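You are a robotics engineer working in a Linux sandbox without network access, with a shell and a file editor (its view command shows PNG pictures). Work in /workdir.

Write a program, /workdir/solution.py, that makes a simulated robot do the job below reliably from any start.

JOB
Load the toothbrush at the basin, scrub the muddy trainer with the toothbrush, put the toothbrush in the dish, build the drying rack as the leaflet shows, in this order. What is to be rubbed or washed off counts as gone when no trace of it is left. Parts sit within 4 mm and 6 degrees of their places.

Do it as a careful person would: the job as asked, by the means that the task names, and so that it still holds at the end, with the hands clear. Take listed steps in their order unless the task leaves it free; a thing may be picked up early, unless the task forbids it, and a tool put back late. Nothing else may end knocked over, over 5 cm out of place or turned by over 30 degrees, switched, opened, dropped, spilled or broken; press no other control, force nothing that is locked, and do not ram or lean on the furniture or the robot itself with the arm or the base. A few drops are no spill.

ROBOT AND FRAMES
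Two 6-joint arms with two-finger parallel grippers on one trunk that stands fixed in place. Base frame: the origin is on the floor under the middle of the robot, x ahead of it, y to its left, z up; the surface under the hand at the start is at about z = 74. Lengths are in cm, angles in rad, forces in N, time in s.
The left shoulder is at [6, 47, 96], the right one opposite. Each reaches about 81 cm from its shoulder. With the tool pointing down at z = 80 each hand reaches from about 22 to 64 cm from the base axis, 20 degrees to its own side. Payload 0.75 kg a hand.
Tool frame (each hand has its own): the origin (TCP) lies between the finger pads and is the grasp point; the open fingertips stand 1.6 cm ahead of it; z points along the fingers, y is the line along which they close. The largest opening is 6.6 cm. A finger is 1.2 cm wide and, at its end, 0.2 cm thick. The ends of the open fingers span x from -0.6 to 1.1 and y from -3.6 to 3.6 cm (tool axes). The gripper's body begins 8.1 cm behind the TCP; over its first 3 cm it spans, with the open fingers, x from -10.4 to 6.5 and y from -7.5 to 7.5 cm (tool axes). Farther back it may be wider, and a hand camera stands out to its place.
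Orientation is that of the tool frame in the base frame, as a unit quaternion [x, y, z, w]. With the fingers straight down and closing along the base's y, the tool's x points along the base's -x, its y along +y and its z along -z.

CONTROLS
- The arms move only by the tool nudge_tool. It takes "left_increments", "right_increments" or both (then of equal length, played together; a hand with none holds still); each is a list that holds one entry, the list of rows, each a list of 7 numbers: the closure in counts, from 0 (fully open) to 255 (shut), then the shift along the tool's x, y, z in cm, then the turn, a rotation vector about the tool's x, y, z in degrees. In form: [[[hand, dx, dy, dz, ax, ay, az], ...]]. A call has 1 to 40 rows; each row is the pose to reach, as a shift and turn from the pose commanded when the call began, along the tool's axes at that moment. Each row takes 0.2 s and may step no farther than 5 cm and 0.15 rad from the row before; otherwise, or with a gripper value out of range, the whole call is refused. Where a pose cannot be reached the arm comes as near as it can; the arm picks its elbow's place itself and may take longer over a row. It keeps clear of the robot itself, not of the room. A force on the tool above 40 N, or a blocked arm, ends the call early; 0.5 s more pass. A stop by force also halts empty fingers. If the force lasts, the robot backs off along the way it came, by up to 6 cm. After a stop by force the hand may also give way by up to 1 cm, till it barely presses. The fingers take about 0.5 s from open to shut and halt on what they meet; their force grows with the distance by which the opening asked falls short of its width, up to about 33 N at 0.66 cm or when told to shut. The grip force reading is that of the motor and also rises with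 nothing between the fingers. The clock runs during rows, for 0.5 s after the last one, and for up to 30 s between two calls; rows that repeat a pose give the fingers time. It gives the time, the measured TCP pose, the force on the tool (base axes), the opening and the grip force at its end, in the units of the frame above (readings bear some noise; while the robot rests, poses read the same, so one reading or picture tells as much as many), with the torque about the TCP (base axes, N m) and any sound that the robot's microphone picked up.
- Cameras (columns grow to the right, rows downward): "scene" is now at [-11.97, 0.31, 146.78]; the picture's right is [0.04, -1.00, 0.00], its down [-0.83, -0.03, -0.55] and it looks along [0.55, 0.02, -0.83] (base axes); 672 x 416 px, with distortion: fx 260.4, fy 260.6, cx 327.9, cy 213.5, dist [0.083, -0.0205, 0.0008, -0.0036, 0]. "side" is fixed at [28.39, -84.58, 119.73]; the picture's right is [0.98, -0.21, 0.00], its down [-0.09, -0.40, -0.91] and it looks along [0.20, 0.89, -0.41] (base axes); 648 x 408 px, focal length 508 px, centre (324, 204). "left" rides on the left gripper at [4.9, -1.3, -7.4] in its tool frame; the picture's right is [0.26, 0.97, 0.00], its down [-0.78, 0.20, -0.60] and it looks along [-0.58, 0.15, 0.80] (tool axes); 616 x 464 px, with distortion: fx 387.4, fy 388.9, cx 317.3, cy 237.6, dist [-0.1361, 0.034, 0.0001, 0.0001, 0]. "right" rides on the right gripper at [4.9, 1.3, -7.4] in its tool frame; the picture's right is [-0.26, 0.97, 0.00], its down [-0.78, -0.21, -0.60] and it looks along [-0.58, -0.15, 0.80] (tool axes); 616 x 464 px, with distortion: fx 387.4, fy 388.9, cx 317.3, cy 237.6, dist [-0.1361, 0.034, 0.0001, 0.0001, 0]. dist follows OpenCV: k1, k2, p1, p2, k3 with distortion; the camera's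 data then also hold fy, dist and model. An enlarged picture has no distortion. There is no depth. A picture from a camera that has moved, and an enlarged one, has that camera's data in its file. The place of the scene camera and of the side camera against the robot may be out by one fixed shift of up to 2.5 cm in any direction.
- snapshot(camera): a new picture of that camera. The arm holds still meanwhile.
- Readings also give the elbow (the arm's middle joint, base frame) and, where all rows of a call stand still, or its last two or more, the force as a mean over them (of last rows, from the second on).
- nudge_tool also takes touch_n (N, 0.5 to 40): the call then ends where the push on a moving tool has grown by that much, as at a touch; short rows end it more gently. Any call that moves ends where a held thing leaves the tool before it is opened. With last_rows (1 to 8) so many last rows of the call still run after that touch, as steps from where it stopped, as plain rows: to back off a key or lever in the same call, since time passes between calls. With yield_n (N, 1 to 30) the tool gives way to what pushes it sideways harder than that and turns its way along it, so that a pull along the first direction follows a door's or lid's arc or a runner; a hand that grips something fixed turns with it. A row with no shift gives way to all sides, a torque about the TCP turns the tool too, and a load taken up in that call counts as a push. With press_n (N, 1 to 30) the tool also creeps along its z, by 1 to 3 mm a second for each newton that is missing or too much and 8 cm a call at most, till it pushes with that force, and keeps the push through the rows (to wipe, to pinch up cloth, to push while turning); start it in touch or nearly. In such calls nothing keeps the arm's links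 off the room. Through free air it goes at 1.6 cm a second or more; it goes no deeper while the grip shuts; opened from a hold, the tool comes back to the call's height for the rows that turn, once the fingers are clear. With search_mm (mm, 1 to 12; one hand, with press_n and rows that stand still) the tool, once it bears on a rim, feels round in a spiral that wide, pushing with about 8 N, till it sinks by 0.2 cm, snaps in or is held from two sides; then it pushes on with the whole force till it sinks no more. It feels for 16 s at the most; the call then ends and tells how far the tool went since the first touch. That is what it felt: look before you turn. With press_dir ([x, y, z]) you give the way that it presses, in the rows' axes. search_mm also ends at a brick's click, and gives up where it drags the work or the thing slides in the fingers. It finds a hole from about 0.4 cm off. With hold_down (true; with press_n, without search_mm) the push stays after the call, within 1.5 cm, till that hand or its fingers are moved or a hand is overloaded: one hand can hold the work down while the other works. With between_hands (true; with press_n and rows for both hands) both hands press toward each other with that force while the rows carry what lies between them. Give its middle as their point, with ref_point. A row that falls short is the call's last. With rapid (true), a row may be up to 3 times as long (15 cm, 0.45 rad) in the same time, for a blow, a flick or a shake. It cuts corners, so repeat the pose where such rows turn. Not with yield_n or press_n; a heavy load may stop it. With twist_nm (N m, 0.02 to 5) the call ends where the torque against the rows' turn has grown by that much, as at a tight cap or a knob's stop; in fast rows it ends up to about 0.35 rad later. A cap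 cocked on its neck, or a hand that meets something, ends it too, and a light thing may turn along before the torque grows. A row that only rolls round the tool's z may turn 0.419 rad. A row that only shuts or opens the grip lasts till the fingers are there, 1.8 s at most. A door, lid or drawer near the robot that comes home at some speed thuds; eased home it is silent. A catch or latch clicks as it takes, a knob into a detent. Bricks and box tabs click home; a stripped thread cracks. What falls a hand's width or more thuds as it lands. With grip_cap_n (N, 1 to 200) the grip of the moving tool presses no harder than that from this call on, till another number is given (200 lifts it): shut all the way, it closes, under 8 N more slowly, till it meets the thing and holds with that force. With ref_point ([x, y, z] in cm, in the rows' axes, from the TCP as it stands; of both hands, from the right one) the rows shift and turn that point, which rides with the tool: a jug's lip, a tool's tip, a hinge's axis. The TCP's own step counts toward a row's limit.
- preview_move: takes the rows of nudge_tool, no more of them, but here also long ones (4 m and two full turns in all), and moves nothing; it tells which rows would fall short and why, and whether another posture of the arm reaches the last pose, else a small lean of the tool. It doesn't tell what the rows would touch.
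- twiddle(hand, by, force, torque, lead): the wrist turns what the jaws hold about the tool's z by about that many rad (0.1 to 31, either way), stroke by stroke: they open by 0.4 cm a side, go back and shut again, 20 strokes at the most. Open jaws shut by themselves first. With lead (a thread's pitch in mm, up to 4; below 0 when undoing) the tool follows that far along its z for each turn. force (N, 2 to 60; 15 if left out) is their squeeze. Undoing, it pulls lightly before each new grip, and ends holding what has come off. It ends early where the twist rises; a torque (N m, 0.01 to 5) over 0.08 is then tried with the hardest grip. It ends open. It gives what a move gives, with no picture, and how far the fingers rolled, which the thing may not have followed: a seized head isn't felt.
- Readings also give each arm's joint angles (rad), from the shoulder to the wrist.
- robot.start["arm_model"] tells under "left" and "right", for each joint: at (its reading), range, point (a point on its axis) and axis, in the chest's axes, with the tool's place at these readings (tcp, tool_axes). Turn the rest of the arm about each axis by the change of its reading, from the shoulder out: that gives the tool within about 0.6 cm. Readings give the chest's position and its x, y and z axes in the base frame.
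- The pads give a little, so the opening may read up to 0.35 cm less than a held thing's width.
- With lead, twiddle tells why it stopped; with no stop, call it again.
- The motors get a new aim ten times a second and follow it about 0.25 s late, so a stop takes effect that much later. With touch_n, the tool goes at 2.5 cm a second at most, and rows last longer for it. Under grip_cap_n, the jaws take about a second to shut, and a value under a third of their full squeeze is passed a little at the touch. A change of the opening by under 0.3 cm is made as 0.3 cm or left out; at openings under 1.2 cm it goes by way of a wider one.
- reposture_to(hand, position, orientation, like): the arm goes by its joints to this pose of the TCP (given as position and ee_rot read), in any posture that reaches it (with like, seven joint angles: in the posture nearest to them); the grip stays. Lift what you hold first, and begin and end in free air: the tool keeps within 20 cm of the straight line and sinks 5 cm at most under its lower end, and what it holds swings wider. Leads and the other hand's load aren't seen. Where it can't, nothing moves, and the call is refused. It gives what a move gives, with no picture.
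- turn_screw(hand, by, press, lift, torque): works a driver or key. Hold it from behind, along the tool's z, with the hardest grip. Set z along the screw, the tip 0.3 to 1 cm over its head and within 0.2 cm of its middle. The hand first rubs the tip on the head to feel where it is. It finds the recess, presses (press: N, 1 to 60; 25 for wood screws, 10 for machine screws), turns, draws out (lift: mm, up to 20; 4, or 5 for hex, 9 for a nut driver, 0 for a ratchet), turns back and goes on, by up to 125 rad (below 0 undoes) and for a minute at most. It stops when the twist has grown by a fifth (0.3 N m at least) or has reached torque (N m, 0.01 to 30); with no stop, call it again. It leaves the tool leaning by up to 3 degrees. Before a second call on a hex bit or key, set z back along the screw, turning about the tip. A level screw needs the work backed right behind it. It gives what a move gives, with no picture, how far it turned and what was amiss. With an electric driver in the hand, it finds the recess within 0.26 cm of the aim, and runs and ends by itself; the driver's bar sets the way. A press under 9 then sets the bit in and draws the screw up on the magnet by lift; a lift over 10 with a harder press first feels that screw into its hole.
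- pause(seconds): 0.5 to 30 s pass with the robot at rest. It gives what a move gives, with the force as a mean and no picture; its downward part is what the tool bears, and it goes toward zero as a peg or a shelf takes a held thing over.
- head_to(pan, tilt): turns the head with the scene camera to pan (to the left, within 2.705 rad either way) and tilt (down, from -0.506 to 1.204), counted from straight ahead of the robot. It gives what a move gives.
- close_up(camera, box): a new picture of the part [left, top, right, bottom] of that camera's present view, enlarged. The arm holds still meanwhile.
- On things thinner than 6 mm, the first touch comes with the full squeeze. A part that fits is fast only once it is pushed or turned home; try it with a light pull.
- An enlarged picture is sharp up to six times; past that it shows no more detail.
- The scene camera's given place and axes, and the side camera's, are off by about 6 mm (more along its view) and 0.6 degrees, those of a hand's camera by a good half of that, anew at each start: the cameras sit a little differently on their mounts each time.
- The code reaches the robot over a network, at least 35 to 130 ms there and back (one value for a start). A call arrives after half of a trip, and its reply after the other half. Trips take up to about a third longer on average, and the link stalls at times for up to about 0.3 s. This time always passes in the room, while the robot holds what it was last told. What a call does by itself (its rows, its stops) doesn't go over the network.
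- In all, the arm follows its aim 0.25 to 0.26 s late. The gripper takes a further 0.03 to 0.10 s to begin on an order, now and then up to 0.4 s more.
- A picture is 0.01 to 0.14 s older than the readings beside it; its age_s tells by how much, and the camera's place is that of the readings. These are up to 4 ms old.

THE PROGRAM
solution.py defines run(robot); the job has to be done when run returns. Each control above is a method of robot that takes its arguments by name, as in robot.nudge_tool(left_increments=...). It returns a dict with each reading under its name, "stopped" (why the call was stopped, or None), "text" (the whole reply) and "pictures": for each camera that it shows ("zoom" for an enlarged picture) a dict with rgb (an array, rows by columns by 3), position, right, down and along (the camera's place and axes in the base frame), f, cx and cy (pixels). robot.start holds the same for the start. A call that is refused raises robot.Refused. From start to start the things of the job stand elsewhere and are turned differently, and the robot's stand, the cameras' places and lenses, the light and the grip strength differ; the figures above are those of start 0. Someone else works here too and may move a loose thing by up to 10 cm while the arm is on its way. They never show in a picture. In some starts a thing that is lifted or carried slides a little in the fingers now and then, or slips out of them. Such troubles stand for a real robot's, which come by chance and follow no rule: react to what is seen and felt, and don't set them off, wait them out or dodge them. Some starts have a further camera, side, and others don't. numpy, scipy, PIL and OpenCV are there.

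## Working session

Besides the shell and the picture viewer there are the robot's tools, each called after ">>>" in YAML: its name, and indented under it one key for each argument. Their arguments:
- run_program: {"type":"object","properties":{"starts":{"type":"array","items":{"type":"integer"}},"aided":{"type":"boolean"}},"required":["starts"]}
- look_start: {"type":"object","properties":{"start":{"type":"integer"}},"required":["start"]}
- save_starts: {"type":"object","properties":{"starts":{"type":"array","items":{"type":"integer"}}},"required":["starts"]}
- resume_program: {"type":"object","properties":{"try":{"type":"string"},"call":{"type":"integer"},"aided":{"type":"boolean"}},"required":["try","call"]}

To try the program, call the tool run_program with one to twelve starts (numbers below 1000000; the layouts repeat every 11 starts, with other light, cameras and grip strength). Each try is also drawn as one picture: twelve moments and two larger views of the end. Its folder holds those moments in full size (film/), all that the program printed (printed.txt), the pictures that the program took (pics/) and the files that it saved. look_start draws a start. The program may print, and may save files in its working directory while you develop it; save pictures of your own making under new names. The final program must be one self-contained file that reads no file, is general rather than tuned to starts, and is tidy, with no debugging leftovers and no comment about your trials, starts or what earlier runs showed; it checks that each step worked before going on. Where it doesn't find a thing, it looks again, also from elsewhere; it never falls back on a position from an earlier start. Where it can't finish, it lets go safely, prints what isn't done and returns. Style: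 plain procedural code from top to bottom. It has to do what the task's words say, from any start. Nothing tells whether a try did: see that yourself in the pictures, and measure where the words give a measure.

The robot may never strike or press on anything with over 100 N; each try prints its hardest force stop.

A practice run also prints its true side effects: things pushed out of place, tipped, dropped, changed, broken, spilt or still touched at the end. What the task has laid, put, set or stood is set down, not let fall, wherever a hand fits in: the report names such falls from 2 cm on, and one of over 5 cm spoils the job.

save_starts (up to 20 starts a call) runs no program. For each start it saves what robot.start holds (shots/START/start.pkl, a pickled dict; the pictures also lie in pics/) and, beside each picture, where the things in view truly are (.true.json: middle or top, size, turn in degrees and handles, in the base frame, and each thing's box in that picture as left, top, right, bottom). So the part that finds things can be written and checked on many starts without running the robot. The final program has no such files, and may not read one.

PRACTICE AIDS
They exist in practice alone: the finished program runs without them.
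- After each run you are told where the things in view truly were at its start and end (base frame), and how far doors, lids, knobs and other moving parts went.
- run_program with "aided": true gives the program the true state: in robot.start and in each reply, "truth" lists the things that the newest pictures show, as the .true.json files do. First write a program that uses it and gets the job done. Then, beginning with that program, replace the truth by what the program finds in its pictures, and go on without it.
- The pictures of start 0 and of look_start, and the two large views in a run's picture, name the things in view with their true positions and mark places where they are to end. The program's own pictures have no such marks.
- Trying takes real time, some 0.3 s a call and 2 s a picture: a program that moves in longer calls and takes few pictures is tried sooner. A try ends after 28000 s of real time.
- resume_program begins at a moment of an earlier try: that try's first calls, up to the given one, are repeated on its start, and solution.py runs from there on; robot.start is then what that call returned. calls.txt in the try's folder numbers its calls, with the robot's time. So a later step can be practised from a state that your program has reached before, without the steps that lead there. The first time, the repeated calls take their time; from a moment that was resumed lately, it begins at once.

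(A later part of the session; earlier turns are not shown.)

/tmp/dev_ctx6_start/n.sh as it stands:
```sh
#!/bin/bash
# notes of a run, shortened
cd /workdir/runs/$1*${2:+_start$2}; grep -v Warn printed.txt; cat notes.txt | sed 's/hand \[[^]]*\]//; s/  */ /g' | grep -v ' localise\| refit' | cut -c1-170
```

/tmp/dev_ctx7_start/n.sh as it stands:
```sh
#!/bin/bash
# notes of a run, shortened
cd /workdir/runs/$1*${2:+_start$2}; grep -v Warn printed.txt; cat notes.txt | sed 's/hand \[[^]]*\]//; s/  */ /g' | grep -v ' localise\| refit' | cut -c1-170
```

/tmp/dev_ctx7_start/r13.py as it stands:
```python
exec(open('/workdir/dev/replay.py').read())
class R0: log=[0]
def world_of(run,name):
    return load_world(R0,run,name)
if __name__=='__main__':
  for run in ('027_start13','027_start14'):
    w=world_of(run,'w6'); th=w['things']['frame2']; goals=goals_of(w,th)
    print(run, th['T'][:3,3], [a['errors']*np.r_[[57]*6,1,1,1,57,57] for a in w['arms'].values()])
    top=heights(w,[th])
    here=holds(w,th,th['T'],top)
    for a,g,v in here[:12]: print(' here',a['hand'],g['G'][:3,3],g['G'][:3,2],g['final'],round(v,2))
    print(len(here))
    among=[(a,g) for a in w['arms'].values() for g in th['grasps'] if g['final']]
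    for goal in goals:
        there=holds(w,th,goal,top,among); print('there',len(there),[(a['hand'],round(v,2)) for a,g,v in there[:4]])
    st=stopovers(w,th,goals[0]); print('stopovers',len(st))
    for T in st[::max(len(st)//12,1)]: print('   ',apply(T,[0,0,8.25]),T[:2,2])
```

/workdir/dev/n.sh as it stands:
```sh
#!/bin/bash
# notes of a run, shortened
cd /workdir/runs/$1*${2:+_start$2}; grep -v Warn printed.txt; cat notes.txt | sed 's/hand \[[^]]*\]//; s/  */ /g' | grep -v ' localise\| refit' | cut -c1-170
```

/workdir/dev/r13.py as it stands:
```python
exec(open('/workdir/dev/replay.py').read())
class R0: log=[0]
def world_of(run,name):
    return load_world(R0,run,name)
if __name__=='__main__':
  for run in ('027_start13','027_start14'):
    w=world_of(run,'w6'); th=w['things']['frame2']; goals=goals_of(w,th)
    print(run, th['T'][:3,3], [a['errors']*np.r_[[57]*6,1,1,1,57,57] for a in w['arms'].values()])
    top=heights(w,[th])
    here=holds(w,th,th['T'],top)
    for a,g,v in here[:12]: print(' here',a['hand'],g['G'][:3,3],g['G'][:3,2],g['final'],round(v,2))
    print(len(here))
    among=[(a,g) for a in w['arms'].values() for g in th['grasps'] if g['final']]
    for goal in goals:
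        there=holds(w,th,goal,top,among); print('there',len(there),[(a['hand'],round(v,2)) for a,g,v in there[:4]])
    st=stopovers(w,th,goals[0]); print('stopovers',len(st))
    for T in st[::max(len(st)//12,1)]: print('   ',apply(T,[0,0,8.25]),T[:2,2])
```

>>> run_program:
  starts: [62,63,64,65,66,67,68,69,70,71,72,73]
  aided: true

```text
start 62: the program did not end by itself; ended at 666 s after 510 calls; force stops 0; side effects: none; picture: runs/039_start62/film.png
truly, at the start (base frame, cm): toothbrush middle [55.1, 45.2, 76.0], turned 5.0 degrees; basin middle [72.6, 29.4, 77.0], turned -94.0 degrees; muddy trainer middle [34.4, 22.2, 79.3], turned -2.0 degrees; dish top [31.3, 47.2, 74.4], turned -93.0 degrees; rack tray middle [34.7, 0.0, 75.4], turned -91.0 degrees; side frame middle [60.6, 8.0, 74.6], turned 101.0 degrees; cross rail middle [36.2, -18.5, 74.9], turned 0.0 degrees; side frame middle [61.5, -16.6, 74.6], turned 86.0 degrees; cross rail middle [35.4, -23.5, 74.9], turned 0.0 degrees; washed trainer middle [40.3, 35.0, 79.3], turned -5.0 degrees; left washed insole middle [29.8, -31.4, 75.8], turned -11.0 degrees; right washed insole middle [27.6, -43.0, 75.8], turned -11.0 degrees; insole ball middle [38.7, -33.3, 75.8], turned to -0.0 degrees (shut -50.0, open 65.0); dish middle [31.3, 47.2, 74.8], turned -93.0 degrees; insole toe middle [43.8, -34.7, 75.8], turned to 0.0 degrees (shut -50.0, open 65.0); brush rest middle [53.2, 45.0, 75.1], turned -85.0 degrees
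truly, at the end (base frame, cm): toothbrush middle [31.4, 47.2, 74.9], turned -2.0 degrees; basin middle [72.6, 29.4, 77.0], turned -94.0 degrees; muddy trainer middle [34.6, -5.5, 80.2], turned -1.0 degrees; dish top [31.3, 47.2, 74.4], turned -93.0 degrees; rack tray middle [34.7, 0.0, 75.4], turned -91.0 degrees; side frame middle [35.1, 13.2, 82.6], turned 89.0 degrees; cross rail middle [40.7, -0.1, 90.2], turned -91.0 degrees; side frame middle [34.4, -13.2, 82.6], turned -91.0 degrees; cross rail middle [28.8, 0.0, 90.2], turned 89.0 degrees; washed trainer middle [34.9, 5.7, 80.2], turned -1.0 degrees; left washed insole middle [30.0, 5.8, 91.0], turned -1.0 degrees; right washed insole middle [29.8, -5.7, 91.0], turned -1.0 degrees; dish middle [31.3, 47.2, 74.8], turned -93.0 degrees; insole rest middle [35.0, -38.5, 74.8], turned -101.0 degrees
truly, parts that move: insole ball turns from -50 (shut) to 65 (open) degrees: -0 at the start, -15 to 8.9 on the way, -14.6 at the end; insole toe turns from -50 (shut) to 65 (open) degrees: 0 at the start, -3.7 to 0.1 on the way, -3.2 at the end; insole ball turns from -50 (shut) to 65 (open) degrees: -0 at the start, -0 to -0 on the way, -0 at the end; insole ball turns from -50 (shut) to 65 (open) degrees: -0 at the start, -0 to -0 on the way, -0 at the end; insole toe turns from -50 (shut) to 65 (open) degrees: 0 at the start, 0 to 0 on the way, 0 at the end; insole toe turns from -50 (shut) to 65 (open) degrees: 0 at the start, 0 to 0 on the way, 0 at the end; insole ball turns from -50 (shut) to 65 (open) degrees: -0.1 at the start, -0.1 to -0.1 on the way, -0.1 at the end; insole ball turns from -50 (shut) to 65 (open) degrees: -14.7 at the start, -14.7 to -14.7 on the way, -14.7 at the end
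Trying again: the frame1 has slipped out of the fingers

start 63: the program ran to its end; ended at 739 s after 526 calls; force stops 0; side effects: none; picture: runs/039_start63/film.png
truly, at the start (base frame, cm): toothbrush middle [62.8, 51.1, 76.0], turned 27.0 degrees; basin middle [76.1, 32.0, 77.0], turned -11.0 degrees; muddy trainer middle [42.5, 28.6, 79.3], turned -3.0 degrees; dish top [35.5, 56.1, 74.4], turned -91.0 degrees; rack tray middle [41.6, 4.0, 75.4], turned -92.0 degrees; side frame middle [67.0, 10.7, 74.6], turned 90.0 degrees; cross rail middle [41.0, -14.0, 74.9], turned 0.0 degrees; side frame middle [66.3, -11.5, 74.6], turned 89.0 degrees; cross rail middle [41.0, -19.0, 74.9], turned 0.0 degrees; washed trainer middle [40.0, 40.5, 79.3], turned 0.0 degrees; left washed insole middle [28.4, -26.7, 75.8], turned -7.0 degrees; right washed insole middle [27.0, -38.4, 75.8], turned -7.0 degrees; insole ball middle [37.4, -28.0, 75.8], turned to -0.0 degrees (shut -50.0, open 65.0); insole toe middle [42.6, -28.9, 75.8], turned to 0.0 degrees (shut -50.0, open 65.0); insole rest middle [34.1, -33.4, 74.8], turned -97.0 degrees
truly, at the end (base frame, cm): toothbrush middle [35.6, 56.1, 74.9], turned 179.0 degrees; basin middle [76.1, 32.0, 77.0], turned -11.0 degrees; muddy trainer middle [41.5, -1.5, 80.2], turned -1.0 degrees; dish top [35.5, 56.1, 74.4], turned -91.0 degrees; rack tray middle [41.6, 4.0, 75.4], turned -92.0 degrees; side frame middle [42.1, 17.2, 82.6], turned 88.0 degrees; cross rail middle [47.6, 3.9, 90.2], turned 88.0 degrees; side frame middle [41.2, -9.2, 82.6], turned -92.0 degrees; cross rail middle [35.6, 4.2, 90.2], turned 88.0 degrees; washed trainer middle [41.8, 9.8, 80.2], turned -1.0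 degrees; left washed insole middle [37.0, 9.9, 91.0], turned -2.0 degrees; right washed insole middle [36.6, -1.7, 91.0], turned -2.0 degrees; dish middle [35.5, 56.1, 74.8], turned -91.0 degrees
truly, parts that move: insole ball turns from -50 (shut) to 65 (open) degrees: -0 at the start, -14.8 to 13 on the way, -14.7 at the end; insole toe turns from -50 (shut) to 65 (open) degrees: 0 at the start, -3.4 to 0 on the way, -3.2 at the end; insole ball turns from -50 (shut) to 65 (open) degrees: -0 at the start, -0 to -0 on the way, -0 at the end; insole ball turns from -50 (shut) to 65 (open) degrees: -0 at the start, -0 to -0 on the way, -0 at the end; insole toe turns from -50 (shut) to 65 (open) degrees: 0 at the start, 0 to 0 on the way, 0 at the end; insole toe turns from -50 (shut) to 65 (open) degrees: 0 at the start, 0 to 0 on the way, 0 at the end; insole ball turns from -50 (shut) to 65 (open) degrees: -0 at the start, -0 to -0 on the way, -0 at the end; insole ball turns from -50 (shut) to 65 (open) degrees: -0 at the start, -0 to -0 on the way, -0 at the end
All done.

start 64: the program ran to its end; ended at 734 s after 535 calls; force stops 0; side effects: none; picture: runs/039_start64/film.png
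truly, at the start (base frame, cm): toothbrush middle [55.3, 46.2, 76.0], turned -17.0 degrees; basin middle [62.8, 29.5, 77.0], turned 56.0 degrees; muddy trainer middle [37.2, 22.4, 79.3], turned -3.0 degrees; dish top [30.5, 51.0, 74.4], turned -111.0 degrees; rack tray middle [37.0, -0.4, 75.4], turned -92.0 degrees; side frame middle [64.6, 6.1, 74.6], turned 93.0 degrees; cross rail middle [35.4, -19.7, 74.9], turned -1.0 degrees; side frame middle [62.2, -16.2, 74.6], turned 89.0 degrees; cross rail middle [34.7, -24.6, 74.9], turned 0.0 degrees; washed trainer middle [32.8, 34.3, 79.3], turned 1.0 degrees; left washed insole middle [30.4, -35.0, 75.8], turned -2.0 degrees; right washed insole middle [29.9, -46.8, 75.8], turned -2.0 degrees; brush rest middle [53.5, 46.8, 75.1], turned -107.0 degrees; insole ball middle [39.5, -35.5, 75.8], turned to -0.0 degrees (shut -50.0, open 65.0); insole toe middle [44.7, -36.0, 75.8], turned to 0.0 degrees (shut -50.0, open 65.0); dish middle [30.5, 51.0, 74.8], turned -111.0 degrees
truly, at the end (base frame, cm): toothbrush middle [30.6, 51.1, 74.9], turned -21.0 degrees; basin middle [62.8, 29.5, 77.0], turned 56.0 degrees; muddy trainer middle [36.8, -6.0, 80.2], turned -2.0 degrees; dish top [30.5, 51.0, 74.4], turned -111.0 degrees; rack tray middle [37.0, -0.5, 75.4], turned -92.0 degrees; side frame middle [37.6, 12.7, 82.6], turned 88.0 degrees; cross rail middle [43.0, -0.5, 90.2], turned -92.0 degrees; side frame middle [36.6, -13.6, 82.6], turned -92.0 degrees; cross rail middle [31.0, -0.2, 90.2], turned 88.0 degrees; washed trainer middle [37.3, 5.3, 80.2], turned -2.0 degrees; left washed insole middle [32.5, 5.6, 91.0], turned -2.0 degrees; right washed insole middle [31.9, -6.1, 91.0], turned -2.0 degrees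; dish middle [30.5, 51.0, 74.8], turned -111.0 degrees; insole rest middle [36.6, -41.2, 74.8], turned -92.0 degrees
truly, parts that move: insole ball turns from -50 (shut) to 65 (open) degrees: -0 at the start, -14.8 to 3.8 on the way, -14.7 at the end; insole toe turns from -50 (shut) to 65 (open) degrees: 0 at the start, -3.6 to 0 on the way, -3.2 at the end; insole ball turns from -50 (shut) to 65 (open) degrees: -0 at the start, -0 to -0 on the way, -0 at the end; insole toe turns from -50 (shut) to 65 (open) degrees: 0 at the start, 0 to 0 on the way, 0 at the end; insole ball turns from -50 (shut) to 65 (open) degrees: -0 at the start, -0 to -0 on the way, -0 at the end; insole toe turns from -50 (shut) to 65 (open) degrees: 0 at the start, 0 to 0 on the way, 0 at the end; insole ball turns from -50 (shut) to 65 (open) degrees: 0.8 at the start, 0.8 to 0.8 on the way, 0.8 at the end; insole ball turns from -50 (shut) to 65 (open) degrees: -14.7 at the start, -14.7 to -14.7 on the way, -14.7 at the end
All done.

start 65: the program ran to its end; ended at 863 s after 627 calls; force stops 0; side effects: none; picture: runs/039_start65/film.png
truly, at the start (base frame, cm): toothbrush middle [62.4, 43.5, 76.0], turned -9.0 degrees; basin middle [65.1, 30.2, 77.0], turned 80.0 degrees; muddy trainer middle [36.7, 23.4, 79.3], turned -4.0 degrees; dish top [30.5, 50.5, 74.4], turned -76.0 degrees; rack tray middle [36.2, -0.7, 75.4], turned -87.0 degrees; side frame middle [65.3, 8.5, 74.6], turned 90.0 degrees; cross rail middle [36.0, -19.0, 74.9], turned 0.0 degrees; side frame middle [61.7, -14.4, 74.6], turned 91.0 degrees; cross rail middle [37.8, -26.8, 74.9], turned 0.0 degrees; washed trainer middle [36.8, 35.8, 79.3], turned -1.0 degrees; left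 washed insole middle [44.5, -34.0, 75.8], turned -6.0 degrees; right washed insole middle [43.3, -45.8, 75.8], turned -6.0 degrees; dish middle [30.5, 50.5, 74.8], turned -76.0 degrees
truly, at the end (base frame, cm): toothbrush middle [30.4, 50.5, 74.9], turned 14.0 degrees; basin middle [65.1, 30.2, 77.0], turned 80.0 degrees; muddy trainer middle [36.6, -6.3, 80.2], turned 3.0 degrees; dish top [30.5, 50.5, 74.4], turned -76.0 degrees; rack tray middle [36.3, -0.8, 75.4], turned -87.0 degrees; side frame middle [35.6, 12.3, 82.6], turned 93.0 degrees; cross rail middle [42.3, -0.5, 90.2], turned -87.0 degrees; side frame middle [37.1, -14.0, 82.6], turned -87.0 degrees; cross rail middle [30.3, -1.0, 90.2], turned 93.0 degrees; washed trainer middle [36.1, 4.8, 80.2], turned 4.0 degrees; left washed insole middle [31.1, 4.6, 91.0], turned 3.0 degrees; right washed insole middle [31.9, -6.9, 91.0], turned 3.0 degrees; dish middle [30.5, 50.5, 74.8], turned -76.0 degrees
truly, parts that move: insole ball turns from -50 (shut) to 65 (open) degrees: -0 at the start, -14.7 to 14.9 on the way, -14.5 at the end; insole ball turns from -50 (shut) to 65 (open) degrees: -0 at the start, -0 to 2.9 on the way, 2.9 at the end; insole toe turns from -50 (shut) to 65 (open) degrees: 0 at the start, -3.8 to 0 on the way, -3.2 at the end; insole ball turns from -50 (shut) to 65 (open) degrees: -0 at the start, -0 to -0 on the way, -0 at the end; insole toe turns from -50 (shut) to 65 (open) degrees: 0 at the start, 0 to 0 on the way, 0 at the end; insole toe turns from -50 (shut) to 65 (open) degrees: 0 at the start, 0 to 0 on the way, 0 at the end; insole ball turns from -50 (shut) to 65 (open) degrees: -14.2 at the start, -14.4 to -14.2 on the way, -14.4 at the end; insole ball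 turns from -50 (shut) to 65 (open) degrees: -14.9 at the start, -14.9 to -14.9 on the way, -14.9 at the end
All done.

start 66: the program ran to its end; ended at 765 s after 540 calls; force stops 0; side effects: none; picture: runs/039_start66/film.png
truly, at the start (base frame, cm): toothbrush middle [51.9, 53.9, 76.0], turned 5.0 degrees; basin middle [67.3, 40.6, 77.0], turned -162.0 degrees; muddy trainer middle [35.5, 33.7, 79.3], turned 3.0 degrees; dish top [34.3, 61.7, 74.4], turned -88.0 degrees; rack tray middle [33.9, 10.9, 75.4], turned -89.0 degrees; side frame middle [63.0, 18.8, 74.6], turned 88.0 degrees; cross rail middle [37.3, -8.7, 74.9], turned -2.0 degrees; side frame middle [61.8, -2.9, 74.6], turned 92.0 degrees; cross rail middle [38.0, -15.4, 74.9], turned 0.0 degrees; washed trainer middle [35.0, 45.5, 79.3], turned 0.0 degrees; left washed insole middle [35.8, -23.7, 75.8], turned 1.0 degrees; right washed insole middle [36.0, -35.5, 75.8], turned 1.0 degrees; insole ball middle [44.9, -23.7, 75.8], turned to -0.0 degrees (shut -50.0, open 65.0); brush rest middle [50.0, 53.7, 75.1], turned -85.0 degrees; insole toe middle [50.2, -24.0, 75.8], turned to 0.0 degrees (shut -50.0, open 65.0); dish middle [34.3, 61.7, 74.8], turned -88.0 degrees
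truly, at the end (base frame, cm): toothbrush middle [34.3, 61.7, 74.9], turned 2.0 degrees; basin middle [67.3, 40.6, 77.0], turned -162.0 degrees; muddy trainer middle [34.0, 5.3, 80.2], turned 1.0 degrees; dish top [34.3, 61.7, 74.4], turned -88.0 degrees; rack tray middle [33.9, 10.9, 75.4], turned -89.0 degrees; side frame middle [33.5, 24.1, 82.6], turned 91.0 degrees; cross rail middle [39.9, 11.1, 90.2], turned -88.0 degrees; side frame middle [34.2, -2.3, 82.6], turned -89.0 degrees; cross rail middle [27.9, 10.8, 90.2], turned 92.0 degrees; washed trainer middle [33.8, 16.7, 80.2], turned 2.0 degrees; left washed insole middle [29.0, 16.6, 91.0], turned 1.0 degrees; right washed insole middle [29.1, 4.8, 91.0], turned 2.0 degrees; dish middle [34.3, 61.7, 74.8], turned -88.0 degrees; brush rest middle [49.8, 53.7, 75.1], turned -85.0 degrees
truly, parts that move: insole ball turns from -50 (shut) to 65 (open) degrees: -0 at the start, -14.8 to 10.5 on the way, -14.6 at the end; insole toe turns from -50 (shut) to 65 (open) degrees: 0 at the start, -3.8 to 0 on the way, -3.2 at the end; insole ball turns from -50 (shut) to 65 (open) degrees: -0 at the start, -0 to -0 on the way, -0 at the end; insole ball turns from -50 (shut) to 65 (open) degrees: -0 at the start, -0 to -0 on the way, -0 at the end; insole toe turns from -50 (shut) to 65 (open) degrees: 0 at the start, 0 to 0 on the way, 0 at the end; insole toe turns from -50 (shut) to 65 (open) degrees: 0 at the start, 0 to 0 on the way, 0 at the end; insole ball turns from -50 (shut) to 65 (open) degrees: 1.5 at the start, 1.5 to 1.5 on the way, 1.5 at the end; insole ball turns from -50 (shut) to 65 (open) degrees: -14.6 at the start, -14.6 to -14.6 on the way, -14.6 at the end
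All done.

start 67: the program ran to its end; ended at 756 s after 578 calls; force stops 0; side effects: none; picture: runs/039_start67/film.png
truly, at the start (base frame, cm): toothbrush middle [58.1, 48.2, 76.0], turned -14.0 degrees; basin middle [71.8, 30.3, 77.0], turned -158.0 degrees; muddy trainer middle [45.7, 23.5, 79.3], turned 5.0 degrees; dish top [34.8, 50.7, 74.4], turned -90.0 degrees; rack tray middle [40.0, -0.5, 75.4], turned -89.0 degrees; side frame middle [64.9, 6.9, 74.6], turned 89.0 degrees; cross rail middle [38.8, -19.5, 74.9], turned -1.0 degrees; side frame middle [66.2, -18.7, 74.6], turned 87.0 degrees; cross rail middle [41.2, -25.3, 74.9], turned 1.0 degrees; washed trainer middle [40.0, 35.5, 79.3], turned 0.0 degrees; left washed insole middle [44.9, -35.8, 75.8], turned 3.0 degrees; right washed insole middle [45.5, -47.6, 75.8], turned 3.0 degrees; dish middle [34.8, 50.7, 74.8], turned -90.0 degrees; insole ball middle [53.9, -35.5, 75.8], turned to -0.0 degrees (shut -50.0, open 65.0)
truly, at the end (base frame, cm): toothbrush middle [34.9, 50.7, 74.9], turned 180.0 degrees; basin middle [71.8, 30.3, 77.0], turned -158.0 degrees; muddy trainer middle [40.1, -6.0, 80.2], turned 1.0 degrees; dish top [34.8, 50.7, 74.4], turned -90.0 degrees; rack tray middle [40.0, -0.4, 75.4], turned -89.0 degrees; side frame middle [39.9, 12.8, 82.6], turned 91.0 degrees; cross rail middle [46.1, -0.1, 90.2], turned -89.0 degrees; side frame middle [40.2, -13.6, 82.6], turned -89.0 degrees; cross rail middle [34.1, -0.3, 90.2], turned 91.0 degrees; washed trainer middle [40.0, 5.3, 80.2], turned 1.0 degrees; left washed insole middle [35.3, 5.4, 91.0], turned 0.0 degrees; right washed insole middle [35.3, -6.2, 91.0], turned 0.0 degrees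; dish middle [34.8, 50.7, 74.8], turned -90.0 degrees
truly, parts that move: insole ball turns from -50 (shut) to 65 (open) degrees: -0 at the start, -14.5 to 11.3 on the way, -14.5 at the end; insole toe turns from -50 (shut) to 65 (open) degrees: 0 at the start, -3.8 to 0.2 on the way, -3.2 at the end; insole ball turns from -50 (shut) to 65 (open) degrees: -0 at the start, -0 to -0 on the way, -0 at the end; insole ball turns from -50 (shut) to 65 (open) degrees: -0 at the start, -0 to -0 on the way, -0 at the end; insole toe turns from -50 (shut) to 65 (open) degrees: 0 at the start, 0 to 0 on the way, 0 at the end; insole toe turns from -50 (shut) to 65 (open) degrees: 0 at the start, 0 to 0 on the way, 0 at the end; insole ball turns from -50 (shut) to 65 (open) degrees: -0.1 at the start, -0.1 to -0.1 on the way, -0.1 at the end; insole ball turns from -50 (shut) to 65 (open) degrees: -14.6 at the start, -14.6 to -14.6 on the way, -14.6 at the end
All done.

start 68: the program ran to its end; ended at 772 s after 547 calls; force stops 0; side effects: none; picture: runs/039_start68/film.png
truly, at the start (base frame, cm): toothbrush middle [66.1, 49.8, 76.0], turned 18.0 degrees; basin middle [65.3, 29.2, 77.0], turned 82.0 degrees; muddy trainer middle [38.1, 26.1, 79.3], turned -1.0 degrees; dish top [36.4, 51.3, 74.4], turned -89.0 degrees; rack tray middle [42.3, 4.1, 75.4], turned -90.0 degrees; side frame middle [67.7, 9.7, 74.6], turned 97.0 degrees; cross rail middle [40.7, -14.8, 74.9], turned -3.0 degrees; side frame middle [66.3, -11.9, 74.6], turned 89.0 degrees; cross rail middle [40.3, -20.7, 74.9], turned 1.0 degrees; washed trainer middle [38.0, 39.0, 79.3], turned 4.0 degrees; left washed insole middle [37.9, -34.0, 75.8], turned 22.0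 degrees; right washed insole middle [42.5, -44.9, 75.8], turned 22.0 degrees; insole ball middle [46.4, -30.7, 75.8], turned to -0.0 degrees (shut -50.0, open 65.0); insole toe middle [51.4, -29.0, 75.8], turned to 0.0 degrees (shut -50.0, open 65.0); dish middle [36.4, 51.3, 74.8], turned -89.0 degrees
truly, at the end (base frame, cm): toothbrush middle [36.4, 51.4, 74.9], turned -179.0 degrees; basin middle [65.3, 29.2, 77.0], turned 82.0 degrees; muddy trainer middle [42.4, -1.6, 80.2], turned 1.0 degrees; dish top [36.4, 51.3, 74.4], turned -89.0 degrees; rack tray middle [42.3, 4.0, 75.4], turned -90.0 degrees; side frame middle [42.3, 17.2, 82.6], turned 90.0 degrees; cross rail middle [48.4, 4.2, 90.2], turned -90.0 degrees; side frame middle [42.5, -9.2, 82.6], turned -90.0 degrees; cross rail middle [36.4, 4.1, 90.2], turned 90.0 degrees; washed trainer middle [42.4, 9.6, 80.2], turned 0.0 degrees; left washed insole middle [37.6, 9.9, 91.0], turned 0.0 degrees; right washed insole middle [37.5, -1.8, 91.0], turned 1.0 degrees; dish middle [36.4, 51.3, 74.8], turned -89.0 degrees
truly, parts that move: insole ball turns from -50 (shut) to 65 (open) degrees: -0 at the start, -14.7 to 12.1 on the way, -13.3 at the end; insole toe turns from -50 (shut) to 65 (open) degrees: 0 at the start, -3.6 to 0 on the way, -3.2 at the end; insole ball turns from -50 (shut) to 65 (open) degrees: -0 at the start, -0 to -0 on the way, -0 at the end; insole ball turns from -50 (shut) to 65 (open) degrees: -0 at the start, -0 to -0 on the way, -0 at the end; insole toe turns from -50 (shut) to 65 (open) degrees: 0 at the start, 0 to 0 on the way, 0 at the end; insole toe turns from -50 (shut) to 65 (open) degrees: 0 at the start, 0 to 0 on the way, 0 at the end; insole ball turns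 from -50 (shut) to 65 (open) degrees: 1.4 at the start, 1.4 to 1.4 on the way, 1.4 at the end; insole ball turns from -50 (shut) to 65 (open) degrees: -14.5 at the start, -14.5 to -14.5 on the way, -14.5 at the end
All done.

start 69: the program ran to its end; ended at 848 s after 603 calls; force stops 0; side effects: none; picture: runs/039_start69/film.png
truly, at the start (base frame, cm): toothbrush middle [59.8, 50.1, 76.0], turned 4.0 degrees; basin middle [74.9, 34.0, 77.0], turned -52.0 degrees; muddy trainer middle [47.5, 27.0, 79.3], turned 6.0 degrees; dish top [35.9, 53.8, 74.4], turned -79.0 degrees; rack tray middle [43.0, 4.3, 75.4], turned -90.0 degrees; side frame middle [67.1, 10.4, 74.6], turned 88.0 degrees; cross rail middle [38.2, -14.2, 74.9], turned 3.0 degrees; side frame middle [67.0, -9.2, 74.6], turned 90.0 degrees; cross rail middle [42.1, -20.5, 74.9], turned 2.0 degrees; washed trainer middle [40.4, 40.5, 79.3], turned -1.0 degrees; left washed insole middle [33.1, -32.1, 75.8], turned 14.0 degrees; right washed insole middle [36.0, -43.6, 75.8], turned 14.0 degrees; insole ball middle [42.0, -30.1, 75.8], turned to -0.0 degrees (shut -50.0, open 65.0); insole toe middle [47.1, -29.1, 75.8], turned to 0.0 degrees (shut -50.0, open 65.0); dish middle [35.9, 53.8, 74.8], turned -79.0 degrees; insole rest middle [40.8, -36.3, 74.8], turned -76.0 degrees
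truly, at the end (base frame, cm): toothbrush middle [35.8, 53.5, 74.9], turned 6.0 degrees; basin middle [74.9, 34.0, 77.0], turned -52.0 degrees; muddy trainer middle [42.9, -1.2, 80.2], turned 0.0 degrees; dish top [35.9, 53.8, 74.4], turned -79.0 degrees; rack tray middle [43.0, 4.2, 75.4], turned -90.0 degrees; side frame middle [43.1, 17.4, 82.6], turned 90.0 degrees; cross rail middle [49.0, 4.3, 90.2], turned 90.0 degrees; side frame middle [43.0, -9.0, 82.6], turned -90.0 degrees; cross rail middle [37.0, 4.4, 90.2], turned 90.0 degrees; washed trainer middle [43.0, 10.0, 80.2], turned 1.0 degrees; left washed insole middle [38.1, 10.0, 91.0], turned 0.0 degrees; right washed insole middle [38.2, -1.6, 91.0], turned 0.0 degrees; dish middle [35.9, 53.8, 74.8], turned -79.0 degrees; insole rest middle [40.8, -36.3, 74.8], turned -76.0 degrees
truly, parts that move: insole ball turns from -50 (shut) to 65 (open) degrees: -0 at the start, -14.9 to 2.5 on the way, -14.7 at the end; insole toe turns from -50 (shut) to 65 (open) degrees: 0 at the start, -3.8 to 0 on the way, -3.3 at the end; insole ball turns from -50 (shut) to 65 (open) degrees: -0 at the start, -0 to 2 on the way, 2 at the end; insole ball turns from -50 (shut) to 65 (open) degrees: -0 at the start, -0 to -0 on the way, -0 at the end; insole toe turns from -50 (shut) to 65 (open) degrees: 0 at the start, 0 to 0 on the way, 0 at the end; insole toe turns from -50 (shut) to 65 (open) degrees: 0 at the start, 0 to 0 on the way, 0 at the end; insole ball turns from -50 (shut) to 65 (open) degrees: -14.7 at the start, -14.7 to -14.7 on the way, -14.7 at the end; insole ball turns from -50 (shut) to 65 (open) degrees: -0 at the start, -0 to -0 on the way, -0 at the end
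All done.

start 70: the program ran to its end; ended at 923 s after 674 calls; force stops 0; side effects: none; picture: runs/039_start70/film.png
truly, at the start (base frame, cm): toothbrush middle [59.7, 52.5, 76.0], turned -1.0 degrees; basin middle [70.9, 37.2, 77.0], turned 155.0 degrees; muddy trainer middle [32.8, 31.4, 79.3], turned 11.0 degrees; dish top [30.3, 61.6, 74.4], turned -97.0 degrees; rack tray middle [35.5, 5.3, 75.4], turned -89.0 degrees; side frame middle [62.0, 15.5, 74.6], turned 102.0 degrees; cross rail middle [42.3, -45.4, 74.9], turned 172.0 degrees; side frame middle [63.5, -7.1, 74.6], turned 85.0 degrees; cross rail middle [36.3, -14.0, 74.9], turned 0.0 degrees; washed trainer middle [33.9, 45.5, 79.3], turned -1.0 degrees; left washed insole middle [31.4, -21.7, 75.8], turned -1.0 degrees; right washed insole middle [31.2, -33.5, 75.8], turned -1.0 degrees; insole ball middle [40.4, -22.0, 75.8], turned to -0.0 degrees (shut -50.0, open 65.0); insole toe middle [45.7, -22.4, 75.8], turned to 0.0 degrees (shut -50.0, open 65.0); insole rest middle [37.8, -27.7, 74.8], turned -91.0 degrees; brush rest middle [57.8, 52.6, 75.1], turned -91.0 degrees
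truly, at the end (base frame, cm): toothbrush middle [30.2, 61.5, 74.9], turned 173.0 degrees; basin middle [70.9, 37.2, 77.0], turned 155.0 degrees; muddy trainer middle [35.6, -0.1, 80.2], turned 1.0 degrees; dish top [30.3, 61.6, 74.4], turned -97.0 degrees; rack tray middle [35.5, 5.3, 75.4], turned -89.0 degrees; side frame middle [35.3, 18.5, 82.6], turned 91.0 degrees; cross rail middle [29.6, 5.2, 90.2], turned 91.0 degrees; side frame middle [35.8, -7.9, 82.6], turned -89.0 degrees; cross rail middle [41.5, 5.6, 90.2], turned -89.0 degrees; washed trainer middle [35.4, 11.1, 80.2], turned 2.0 degrees; left washed insole middle [30.6, 11.1, 91.0], turned 1.0 degrees; right washed insole middle [30.9, -0.5, 91.0], turned 1.0 degrees; dish middle [30.3, 61.6, 74.8], turned -97.0 degrees
truly, parts that move: insole ball turns from -50 (shut) to 65 (open) degrees: -0 at the start, -14.9 to 3.2 on the way, -14.6 at the end; insole toe turns from -50 (shut) to 65 (open) degrees: 0 at the start, -3.5 to 0.4 on the way, -3.2 at the end; insole ball turns from -50 (shut) to 65 (open) degrees: -0 at the start, -0 to -0 on the way, -0 at the end; insole ball turns from -50 (shut) to 65 (open) degrees: -0 at the start, -0 to -0 on the way, -0 at the end; insole toe turns from -50 (shut) to 65 (open) degrees: 0 at the start, 0 to 0 on the way, 0 at the end; insole toe turns from -50 (shut) to 65 (open) degrees: 0 at the start, 0 to 0 on the way, 0 at the end; insole ball turns from -50 (shut) to 65 (open) degrees: 0 at the start, 0 to 0 on the way, 0 at the end; insole ball turns from -50 (shut) to 65 (open) degrees: -14.6 at the start, -14.6 to -14.6 on the way, -14.6 at the end
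All done.

start 71: the program ran to its end; ended at 856 s after 606 calls; force stops 0; side effects: none; picture: runs/039_start71/film.png
truly, at the start (base frame, cm): toothbrush middle [52.9, 36.1, 76.0], turned -17.0 degrees; basin middle [72.7, 20.8, 77.0], turned -34.0 degrees; muddy trainer middle [32.5, 14.2, 79.3], turned 0.0 degrees; dish top [31.5, 37.5, 74.4], turned -90.0 degrees; rack tray middle [35.2, -10.9, 75.4], turned -87.0 degrees; side frame middle [61.4, -0.7, 74.6], turned 99.0 degrees; cross rail middle [35.4, -29.5, 74.9], turned 0.0 degrees; side frame middle [62.8, -21.1, 74.6], turned 86.0 degrees; cross rail middle [40.2, -35.6, 74.9], turned 5.0 degrees; washed trainer middle [36.4, 25.6, 79.3], turned 1.0 degrees; left washed insole middle [42.0, -45.7, 75.8], turned 8.0 degrees; right washed insole middle [43.6, -57.4, 75.8], turned 8.0 degrees; dish middle [31.5, 37.5, 74.8], turned -90.0 degrees; brush rest middle [51.0, 36.7, 75.1], turned -107.0 degrees; insole ball middle [50.9, -44.6, 75.8], turned to -0.0 degrees (shut -50.0, open 65.0)
truly, at the end (base frame, cm): toothbrush middle [31.5, 37.5, 74.9], turned 0.0 degrees; basin middle [72.7, 20.8, 77.0], turned -34.0 degrees; muddy trainer middle [35.6, -16.5, 80.2], turned 2.0 degrees; dish top [31.5, 37.5, 74.4], turned -90.0 degrees; rack tray middle [35.2, -10.9, 75.4], turned -87.0 degrees; side frame middle [34.6, 2.3, 82.6], turned 93.0 degrees; cross rail middle [41.2, -10.7, 90.2], turned -87.0 degrees; side frame middle [35.8, -24.1, 82.6], turned -87.0 degrees; cross rail middle [29.2, -11.2, 90.2], turned 93.0 degrees; washed trainer middle [35.1, -5.2, 80.2], turned 3.0 degrees; left washed insole middle [30.1, -5.2, 91.0], turned 3.0 degrees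; right washed insole middle [30.8, -16.9, 91.0], turned 3.0 degrees; dish middle [31.5, 37.5, 74.8], turned -90.0 degrees; insole rest middle [49.2, -50.7, 74.8], turned -82.0 degrees
truly, parts that move: insole ball turns from -50 (shut) to 65 (open) degrees: -0 at the start, -14.9 to 1.4 on the way, -14.6 at the end; insole ball turns from -50 (shut) to 65 (open) degrees: -0 at the start, -0 to -0 on the way, -0 at the end; insole ball turns from -50 (shut) to 65 (open) degrees: -0 at the start, -0 to -0 on the way, -0 at the end; insole toe turns from -50 (shut) to 65 (open) degrees: 0 at the start, -3.6 to 0.3 on the way, -3.2 at the end; insole toe turns from -50 (shut) to 65 (open) degrees: 0 at the start, 0 to 0 on the way, 0 at the end; insole toe turns from -50 (shut) to 65 (open) degrees: 0 at the start, 0 to 0 on the way, 0 at the end; insole ball turns from -50 (shut) to 65 (open) degrees: 1.7 at the start, 1.7 to 1.7 on the way, 1.7 at the end; insole ball turns from -50 (shut) to 65 (open) degrees: -14.6 at the start, -14.6 to -14.6 on the way, -14.6 at the end
Trying again: the right trainer has slipped out of the fingers
Trying again: the right trainer isn't seen where it should be
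Trying again: the left trainer has slipped out of the fingers
All done.

start 72: the program ran to its end; ended at 814 s after 549 calls; force stops 0; side effects: none; picture: runs/039_start72/film.png
truly, at the start (base frame, cm): toothbrush middle [63.8, 50.6, 76.0], turned -22.0 degrees; basin middle [77.2, 32.4, 77.0], turned 102.0 degrees; muddy trainer middle [39.1, 29.2, 79.3], turned 1.0 degrees; dish top [35.5, 55.1, 74.4], turned -97.0 degrees; rack tray middle [39.4, 6.2, 75.4], turned -88.0 degrees; side frame middle [66.6, 12.4, 74.6], turned 90.0 degrees; cross rail middle [38.1, -13.6, 74.9], turned 0.0 degrees; side frame middle [66.4, -7.9, 74.6], turned 99.0 degrees; cross rail middle [38.4, -19.8, 74.9], turned -1.0 degrees; washed trainer middle [38.5, 40.8, 79.3], turned 0.0 degrees; left washed insole middle [44.4, -28.7, 75.8], turned -32.0 degrees; right washed insole middle [38.2, -38.7, 75.8], turned -32.0 degrees; dish middle [35.5, 55.1, 74.8], turned -97.0 degrees; brush rest middle [62.0, 51.4, 75.1], turned -112.0 degrees
truly, at the end (base frame, cm): toothbrush middle [35.7, 55.1, 74.9], turned 173.0 degrees; basin middle [77.2, 32.4, 77.0], turned 102.0 degrees; muddy trainer middle [39.5, 0.7, 80.2], turned 2.0 degrees; dish top [35.5, 55.1, 74.4], turned -97.0 degrees; rack tray middle [39.4, 6.2, 75.4], turned -88.0 degrees; side frame middle [39.1, 19.4, 82.6], turned 92.0 degrees; cross rail middle [45.4, 6.4, 90.2], turned -88.0 degrees; side frame middle [39.8, -7.0, 82.6], turned -88.0 degrees; cross rail middle [33.4, 6.2, 90.2], turned 92.0 degrees; washed trainer middle [39.2, 11.7, 80.2], turned 2.0 degrees; left washed insole middle [34.5, 11.8, 91.0], turned 1.0 degrees; right washed insole middle [34.8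, 0.3, 91.0], turned 2.0 degrees; dish middle [35.5, 55.1, 74.8], turned -97.0 degrees
truly, parts that move: insole ball turns from -50 (shut) to 65 (open) degrees: -0 at the start, -15.1 to 1.1 on the way, -14.7 at the end; insole toe turns from -50 (shut) to 65 (open) degrees: 0 at the start, -3.4 to 0.5 on the way, -3.3 at the end; insole ball turns from -50 (shut) to 65 (open) degrees: -0 at the start, -0 to -0 on the way, -0 at the end; insole ball turns from -50 (shut) to 65 (open) degrees: -0 at the start, -0 to -0 on the way, -0 at the end; insole toe turns from -50 (shut) to 65 (open) degrees: 0 at the start, 0 to 0 on the way, 0 at the end; insole toe turns from -50 (shut) to 65 (open) degrees: 0 at the start, 0 to 0 on the way, 0 at the end; insole ball turns from -50 (shut) to 65 (open) degrees: -0.6 at the start, -0.6 to -0.6 on the way, -0.6 at the end; insole ball turns from -50 (shut) to 65 (open) degrees: -14.7 at the start, -14.7 to -14.7 on the way, -14.7 at the end
All done.

start 73: the program ran to its end; ended at 802 s after 613 calls; force stops 1, the hardest at 40 N; side effects: none; picture: runs/039_start73/film.png
truly, at the start (base frame, cm): toothbrush middle [55.1, 45.2, 76.0], turned 5.0 degrees; basin middle [72.6, 29.4, 77.0], turned -94.0 degrees; muddy trainer middle [34.4, 22.2, 79.3], turned -2.0 degrees; dish top [31.3, 47.2, 74.4], turned -93.0 degrees; rack tray middle [34.7, 0.0, 75.4], turned -91.0 degrees; side frame middle [60.6, 8.0, 74.6], turned 101.0 degrees; cross rail middle [36.2, -18.5, 74.9], turned 0.0 degrees; side frame middle [61.5, -16.6, 74.6], turned 86.0 degrees; cross rail middle [35.4, -23.5, 74.9], turned 0.0 degrees; washed trainer middle [40.3, 35.0, 79.3], turned -5.0 degrees; left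 washed insole middle [29.8, -31.4, 75.8], turned -11.0 degrees; right washed insole middle [27.6, -43.0, 75.8], turned -11.0 degrees; insole ball middle [38.7, -33.3, 75.8], turned to -0.0 degrees (shut -50.0, open 65.0); insole toe middle [43.8, -34.7, 75.8], turned to 0.0 degrees (shut -50.0, open 65.0)
truly, at the end (base frame, cm): toothbrush middle [31.5, 47.3, 74.9], turned -3.0 degrees; basin middle [72.6, 29.4, 77.0], turned -94.0 degrees; muddy trainer middle [34.6, -5.7, 80.2], turned -1.0 degrees; dish top [31.3, 47.2, 74.4], turned -93.0 degrees; rack tray middle [34.8, 0.0, 75.4], turned -91.0 degrees; side frame middle [35.1, 13.2, 82.6], turned 89.0 degrees; cross rail middle [40.9, 0.0, 90.2], turned -91.0 degrees; side frame middle [34.5, -13.1, 82.6], turned -91.0 degrees; cross rail middle [28.9, 0.3, 90.2], turned 89.0 degrees; washed trainer middle [35.0, 5.7, 80.2], turned -1.0 degrees; left washed insole middle [30.2, 6.2, 91.0], turned -1.0 degrees; right washed insole middle [30.0, -5.6, 91.0], turned -1.0 degrees; dish middle [31.3, 47.2, 74.8], turned -93.0 degrees; insole rest middle [35.1, -38.5, 74.8], turned -101.0 degrees
truly, parts that move: insole ball turns from -50 (shut) to 65 (open) degrees: -0 at the start, -14.9 to 9.6 on the way, -14.7 at the end; insole toe turns from -50 (shut) to 65 (open) degrees: 0 at the start, -3.7 to 0.5 on the way, -3.3 at the end; insole ball turns from -50 (shut) to 65 (open) degrees: -0 at the start, -0 to -0 on the way, -0 at the end; insole ball turns from -50 (shut) to 65 (open) degrees: -0 at the start, -0 to -0 on the way, -0 at the end; insole toe turns from -50 (shut) to 65 (open) degrees: 0 at the start, 0 to 0 on the way, 0 at the end; insole toe turns from -50 (shut) to 65 (open) degrees: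 0 at the start, 0 to 0 on the way, 0 at the end; insole ball turns from -50 (shut) to 65 (open) degrees: 0 at the start, 0 to 0 on the way, 0 at the end; insole ball turns from -50 (shut) to 65 (open) degrees: -0 at the start, -0 to -0 on the way, -0 at the end
Trying again: the left arm was stopped: stopped in row 1 (left hand): the force on the tool passed its limit at 40 N (the readings are from after the stop); the commanded pose is now the measured one
All done.
```

```bash
cd /workdir/dev; cat ../runs/039_start62/printed.txt | tail -20; ls -la ../runs/039_start62 | grep -v look_; ./n.sh 039 62 | tail -8 | cut -c1-170; tail -3 ../runs/039_start62/calls.txt | cut -c1-200; df -h /workdir /tmp; free -m; du -sh ../runs; cat /tmp/sim_a.txt | cut -c1-60 | tail -3; pgrep -af sim.py
```

```text
Trying again: the frame1 has slipped out of the fingers
total 284112
drwxr-xr-x   4 agent agent      4096 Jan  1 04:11 .
drwxr-xr-x 110 agent agent      4096 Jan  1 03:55 ..
-rw-r--r--   1 agent agent     11114 Jan  1  1970 calls.txt
drwxr-xr-x   2 agent agent      4096 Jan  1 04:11 film
-rw-r--r--   1 agent agent   1101251 Jan  1  1970 film.png
-rw-r--r--   1 agent agent 157903196 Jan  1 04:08 log.pkl
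-rw-r--r--   1 agent agent     55854 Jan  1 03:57 mud_087.png
-rw-r--r--   1 agent agent     56180 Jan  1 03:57 mud_102.png
-rw-r--r--   1 agent agent     55835 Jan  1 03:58 mud_111.png
-rw-r--r--   1 agent agent     52356 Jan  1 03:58 mud_120.png
-rw-r--r--   1 agent agent     47394 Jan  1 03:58 mud_129.png
-rw-r--r--   1 agent agent     48275 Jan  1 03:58 mud_138.png
-rw-r--r--   1 agent agent     48149 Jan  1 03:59 mud_174.png
-rw-r--r--   1 agent agent     48078 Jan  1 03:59 mud_183.png
-rw-r--r--   1 agent agent     23456 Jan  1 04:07 notes.txt
drwxr-xr-x   2 agent agent     20480 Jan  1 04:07 pics
-rw-r--r--   1 agent agent        56 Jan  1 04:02 printed.txt
-rw-r--r--   1 agent agent    106244 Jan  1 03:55 solution.py
-rw-r--r--   1 agent agent   8178152 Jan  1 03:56 w0.pkl
-rw-r--r--   1 agent agent   8174902 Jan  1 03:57 w1.pkl
-rw-r--r--   1 agent agent   8054849 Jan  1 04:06 w10.pkl
-rw-r--r--   1 agent agent   8050206 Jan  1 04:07 w11.pkl
-rw-r--r--   1 agent agent   8186220 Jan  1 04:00 w2.pkl
-rw-r--r--   1 agent agent   8186350 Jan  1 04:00 w3.pkl
-rw-r--r--   1 agent agent   8155686 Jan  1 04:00 w4.pkl
-rw-r--r--   1 agent agent   8125025 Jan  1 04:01 w5.pkl
-rw-r--r--   1 agent agent   8102285 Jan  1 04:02 w6.pkl
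-rw-r--r--   1 agent agent   8081358 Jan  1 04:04 w7.pkl
-rw-r--r--   1 agent agent   8070427 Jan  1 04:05 w8.pkl
-rw-r--r--   1 agent agent   8059492 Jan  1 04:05 w9.pkl
 725 measure tray [-0. -0. -0. 0. -0. 0.] 0.89 2155 #504
 725 measure left trainer [-0. -0. -0. -0. -0. 0.] 0.91 853 #505 err [ 0.06 -0.01 -0.04] yaw -0.7/-1.0 tilt 0.0/0
 726 measure right trainer [-0. 0.02 0. -0. -0. 0.11] 0.67 1058 #506 err [ 0.1 -0. -0.04] yaw -0.9/-1.0 tilt 0.0/0
 727 measure rail1 [-0. 0. 0. -0. 0. -0.] 0.78 1142 #507 err [-0.04 -0.05 0. ] yaw -1.3/89.0 tilt 0.0/9
 727 measure rail2 [ 0. 0. 0. -0. -0. 0.01] 0.65 1030 #508 err [-0.05 -0.05 -0. ] yaw 178.7/-91.0 tilt 0.0/9
 728 measure right insole [ 0.06 0.02 0. -0. 0. 0.19] 1.00 906 #509 err [-0.1 -0.09 0. ] yaw -1.0/-1.0 tilt 0.0/0
 728 == right insole off by 0.06 False [ 0.06 0.02 0. -0. 0. 0.19]
 728 saved w11 after call 509
508 665.4 s close_up
509 665.6 s close_up
510 665.8 s snapshot
Filesystem      Size  Used Avail Use% Mounted on
/dev/vda        252G   32G   50G  39% /
/dev/vda        252G   32G   50G  39% /
               total        used        free      shared  buff/cache   available
Mem:            3984         343        3663          13         203        3641
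Swap:              0           0           0
30G	../runs
57 start60 frame1 OK 19s rt-0.7 rt-0.0 lt-0.3 ff1-0.1 ff2-1.
58 start61 frame2 OK 20s rt-0.0 lt-0.0 ff2-1.5 MISHAP moved 
59 start1 frame2 OK 16s rt-0.0 lt-0.0 ff2-0.4 ff1-1.1 ff1-0.
```

```bash
cd /workdir/dev; python3 score.py 039 2>&1 | cut -c1-220; ./n.sh 039 73 | grep -B14 -A8 MISHAP | cut -c1-190
```

```text
Traceback (most recent call last):
  File "/workdir/dev/score.py", line 23, in <module>
    log=pickle.load(open(d+'/log.pkl','rb'))
EOFError: Ran out of input
 325 measure tray [-0. 0. -0. 0. 0. -0.] 1.00 8909 #201
 326 measure dish [-0. -0. 0. 0. -0. 0.02] 0.99 749 #202 err [ 0.03 -0. -0.8 ] yaw -2.5/-93.0 tilt 0.0/0
 327 measure toothbrush [ 0.14 0.08 0. 0. -0. 0.24] 0.96 829 #203 err [-0.03 -0.02 -0.05] yaw -2.3/-3.0 tilt 2.3/177
 327 == toothbrush off by 0.03 False [ 0.14 0.08 0. -0. -0. 0.23]
 327 saved w3 after call 203
 328 measure tray [ 0. 0. -0. 0. 0. -0.] 1.00 8909 #205
 328 == right trainer off by 27.76 False [-0.37 27.74 -0.86 -0. -0. -1.11]
 328 move right trainer -0.00
 328 left [-5.19 -2.29 7.62] [-0.01 -0.33 -0.95] [34.74 -5.47 74.86] [0. 0. 0. 0. 0. 0.]
 332 look right trainer thing [ 0.01 -0.01 0. 0. -0. 0. ] 0.97 1628 #208 err [ 0.03 -0.07 0. ] yaw -2.5/-2.0 tilt 0.0/0
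 335 at grasp [-0.05 0.07 -0.02 0.13 0.15 0.08]
 337 width 0.34 [ 0.02 0.01 -0.07 0.1 0.15 0.08]
 346 look right trainer thing [0. 0. 0. 0. 0. 0.] 0.17 448 #217 err [0.46 0.34 1.64] yaw -1.4/-3.0 tilt 0.1/1
 366 down [-0.29 0.36 -1.08 1.11 0.61 -0.05] 0.00
 367 MISHAP the left arm was stopped: stopped in row 1 (left hand): the force on the tool passed its limit at 40 N (the readings are from after the stop); the commanded p
 373 measure tray [ 0.04 0.01 -0. 0. 0. -0. ] 0.77 8924 #233
 374 measure left trainer [ 0. -0. 0. -0. -0. -0.] 0.98 996 #234 err [0.07 0.01 0. ] yaw -5.0/-5.0 tilt 0.0/0
 375 measure right trainer [-0.21 -0.47 0. -0. -0. -3.52] 0.94 1195 #235 err [ 0.13 -0.07 -0.04] yaw -4.9/-5.0 tilt 0.0/0
 375 == right trainer off by 0.53 False [-0.25 -0.47 0. -0. -0. -3.51]
 375 move right trainer -0.00
 375 left [-5.19 -2.29 7.62] [-0.01 -0.33 -0.95] [34.78 -5.46 74.86] [0. 0. 0. 0. 0. 0.]
 380 look right trainer thing [ 0.01 -0.02 0. -0. -0. -0.19] 0.98 1065 #238 err [ 0.14 -0.09 -0.04] yaw -5.1/-5.0 tilt 0.0/0
 386 at grasp [-0.03 -0.02 0.04 0.15 -0.3 0.01]
```

View /workdir/runs/039_start73/look_217.jpg

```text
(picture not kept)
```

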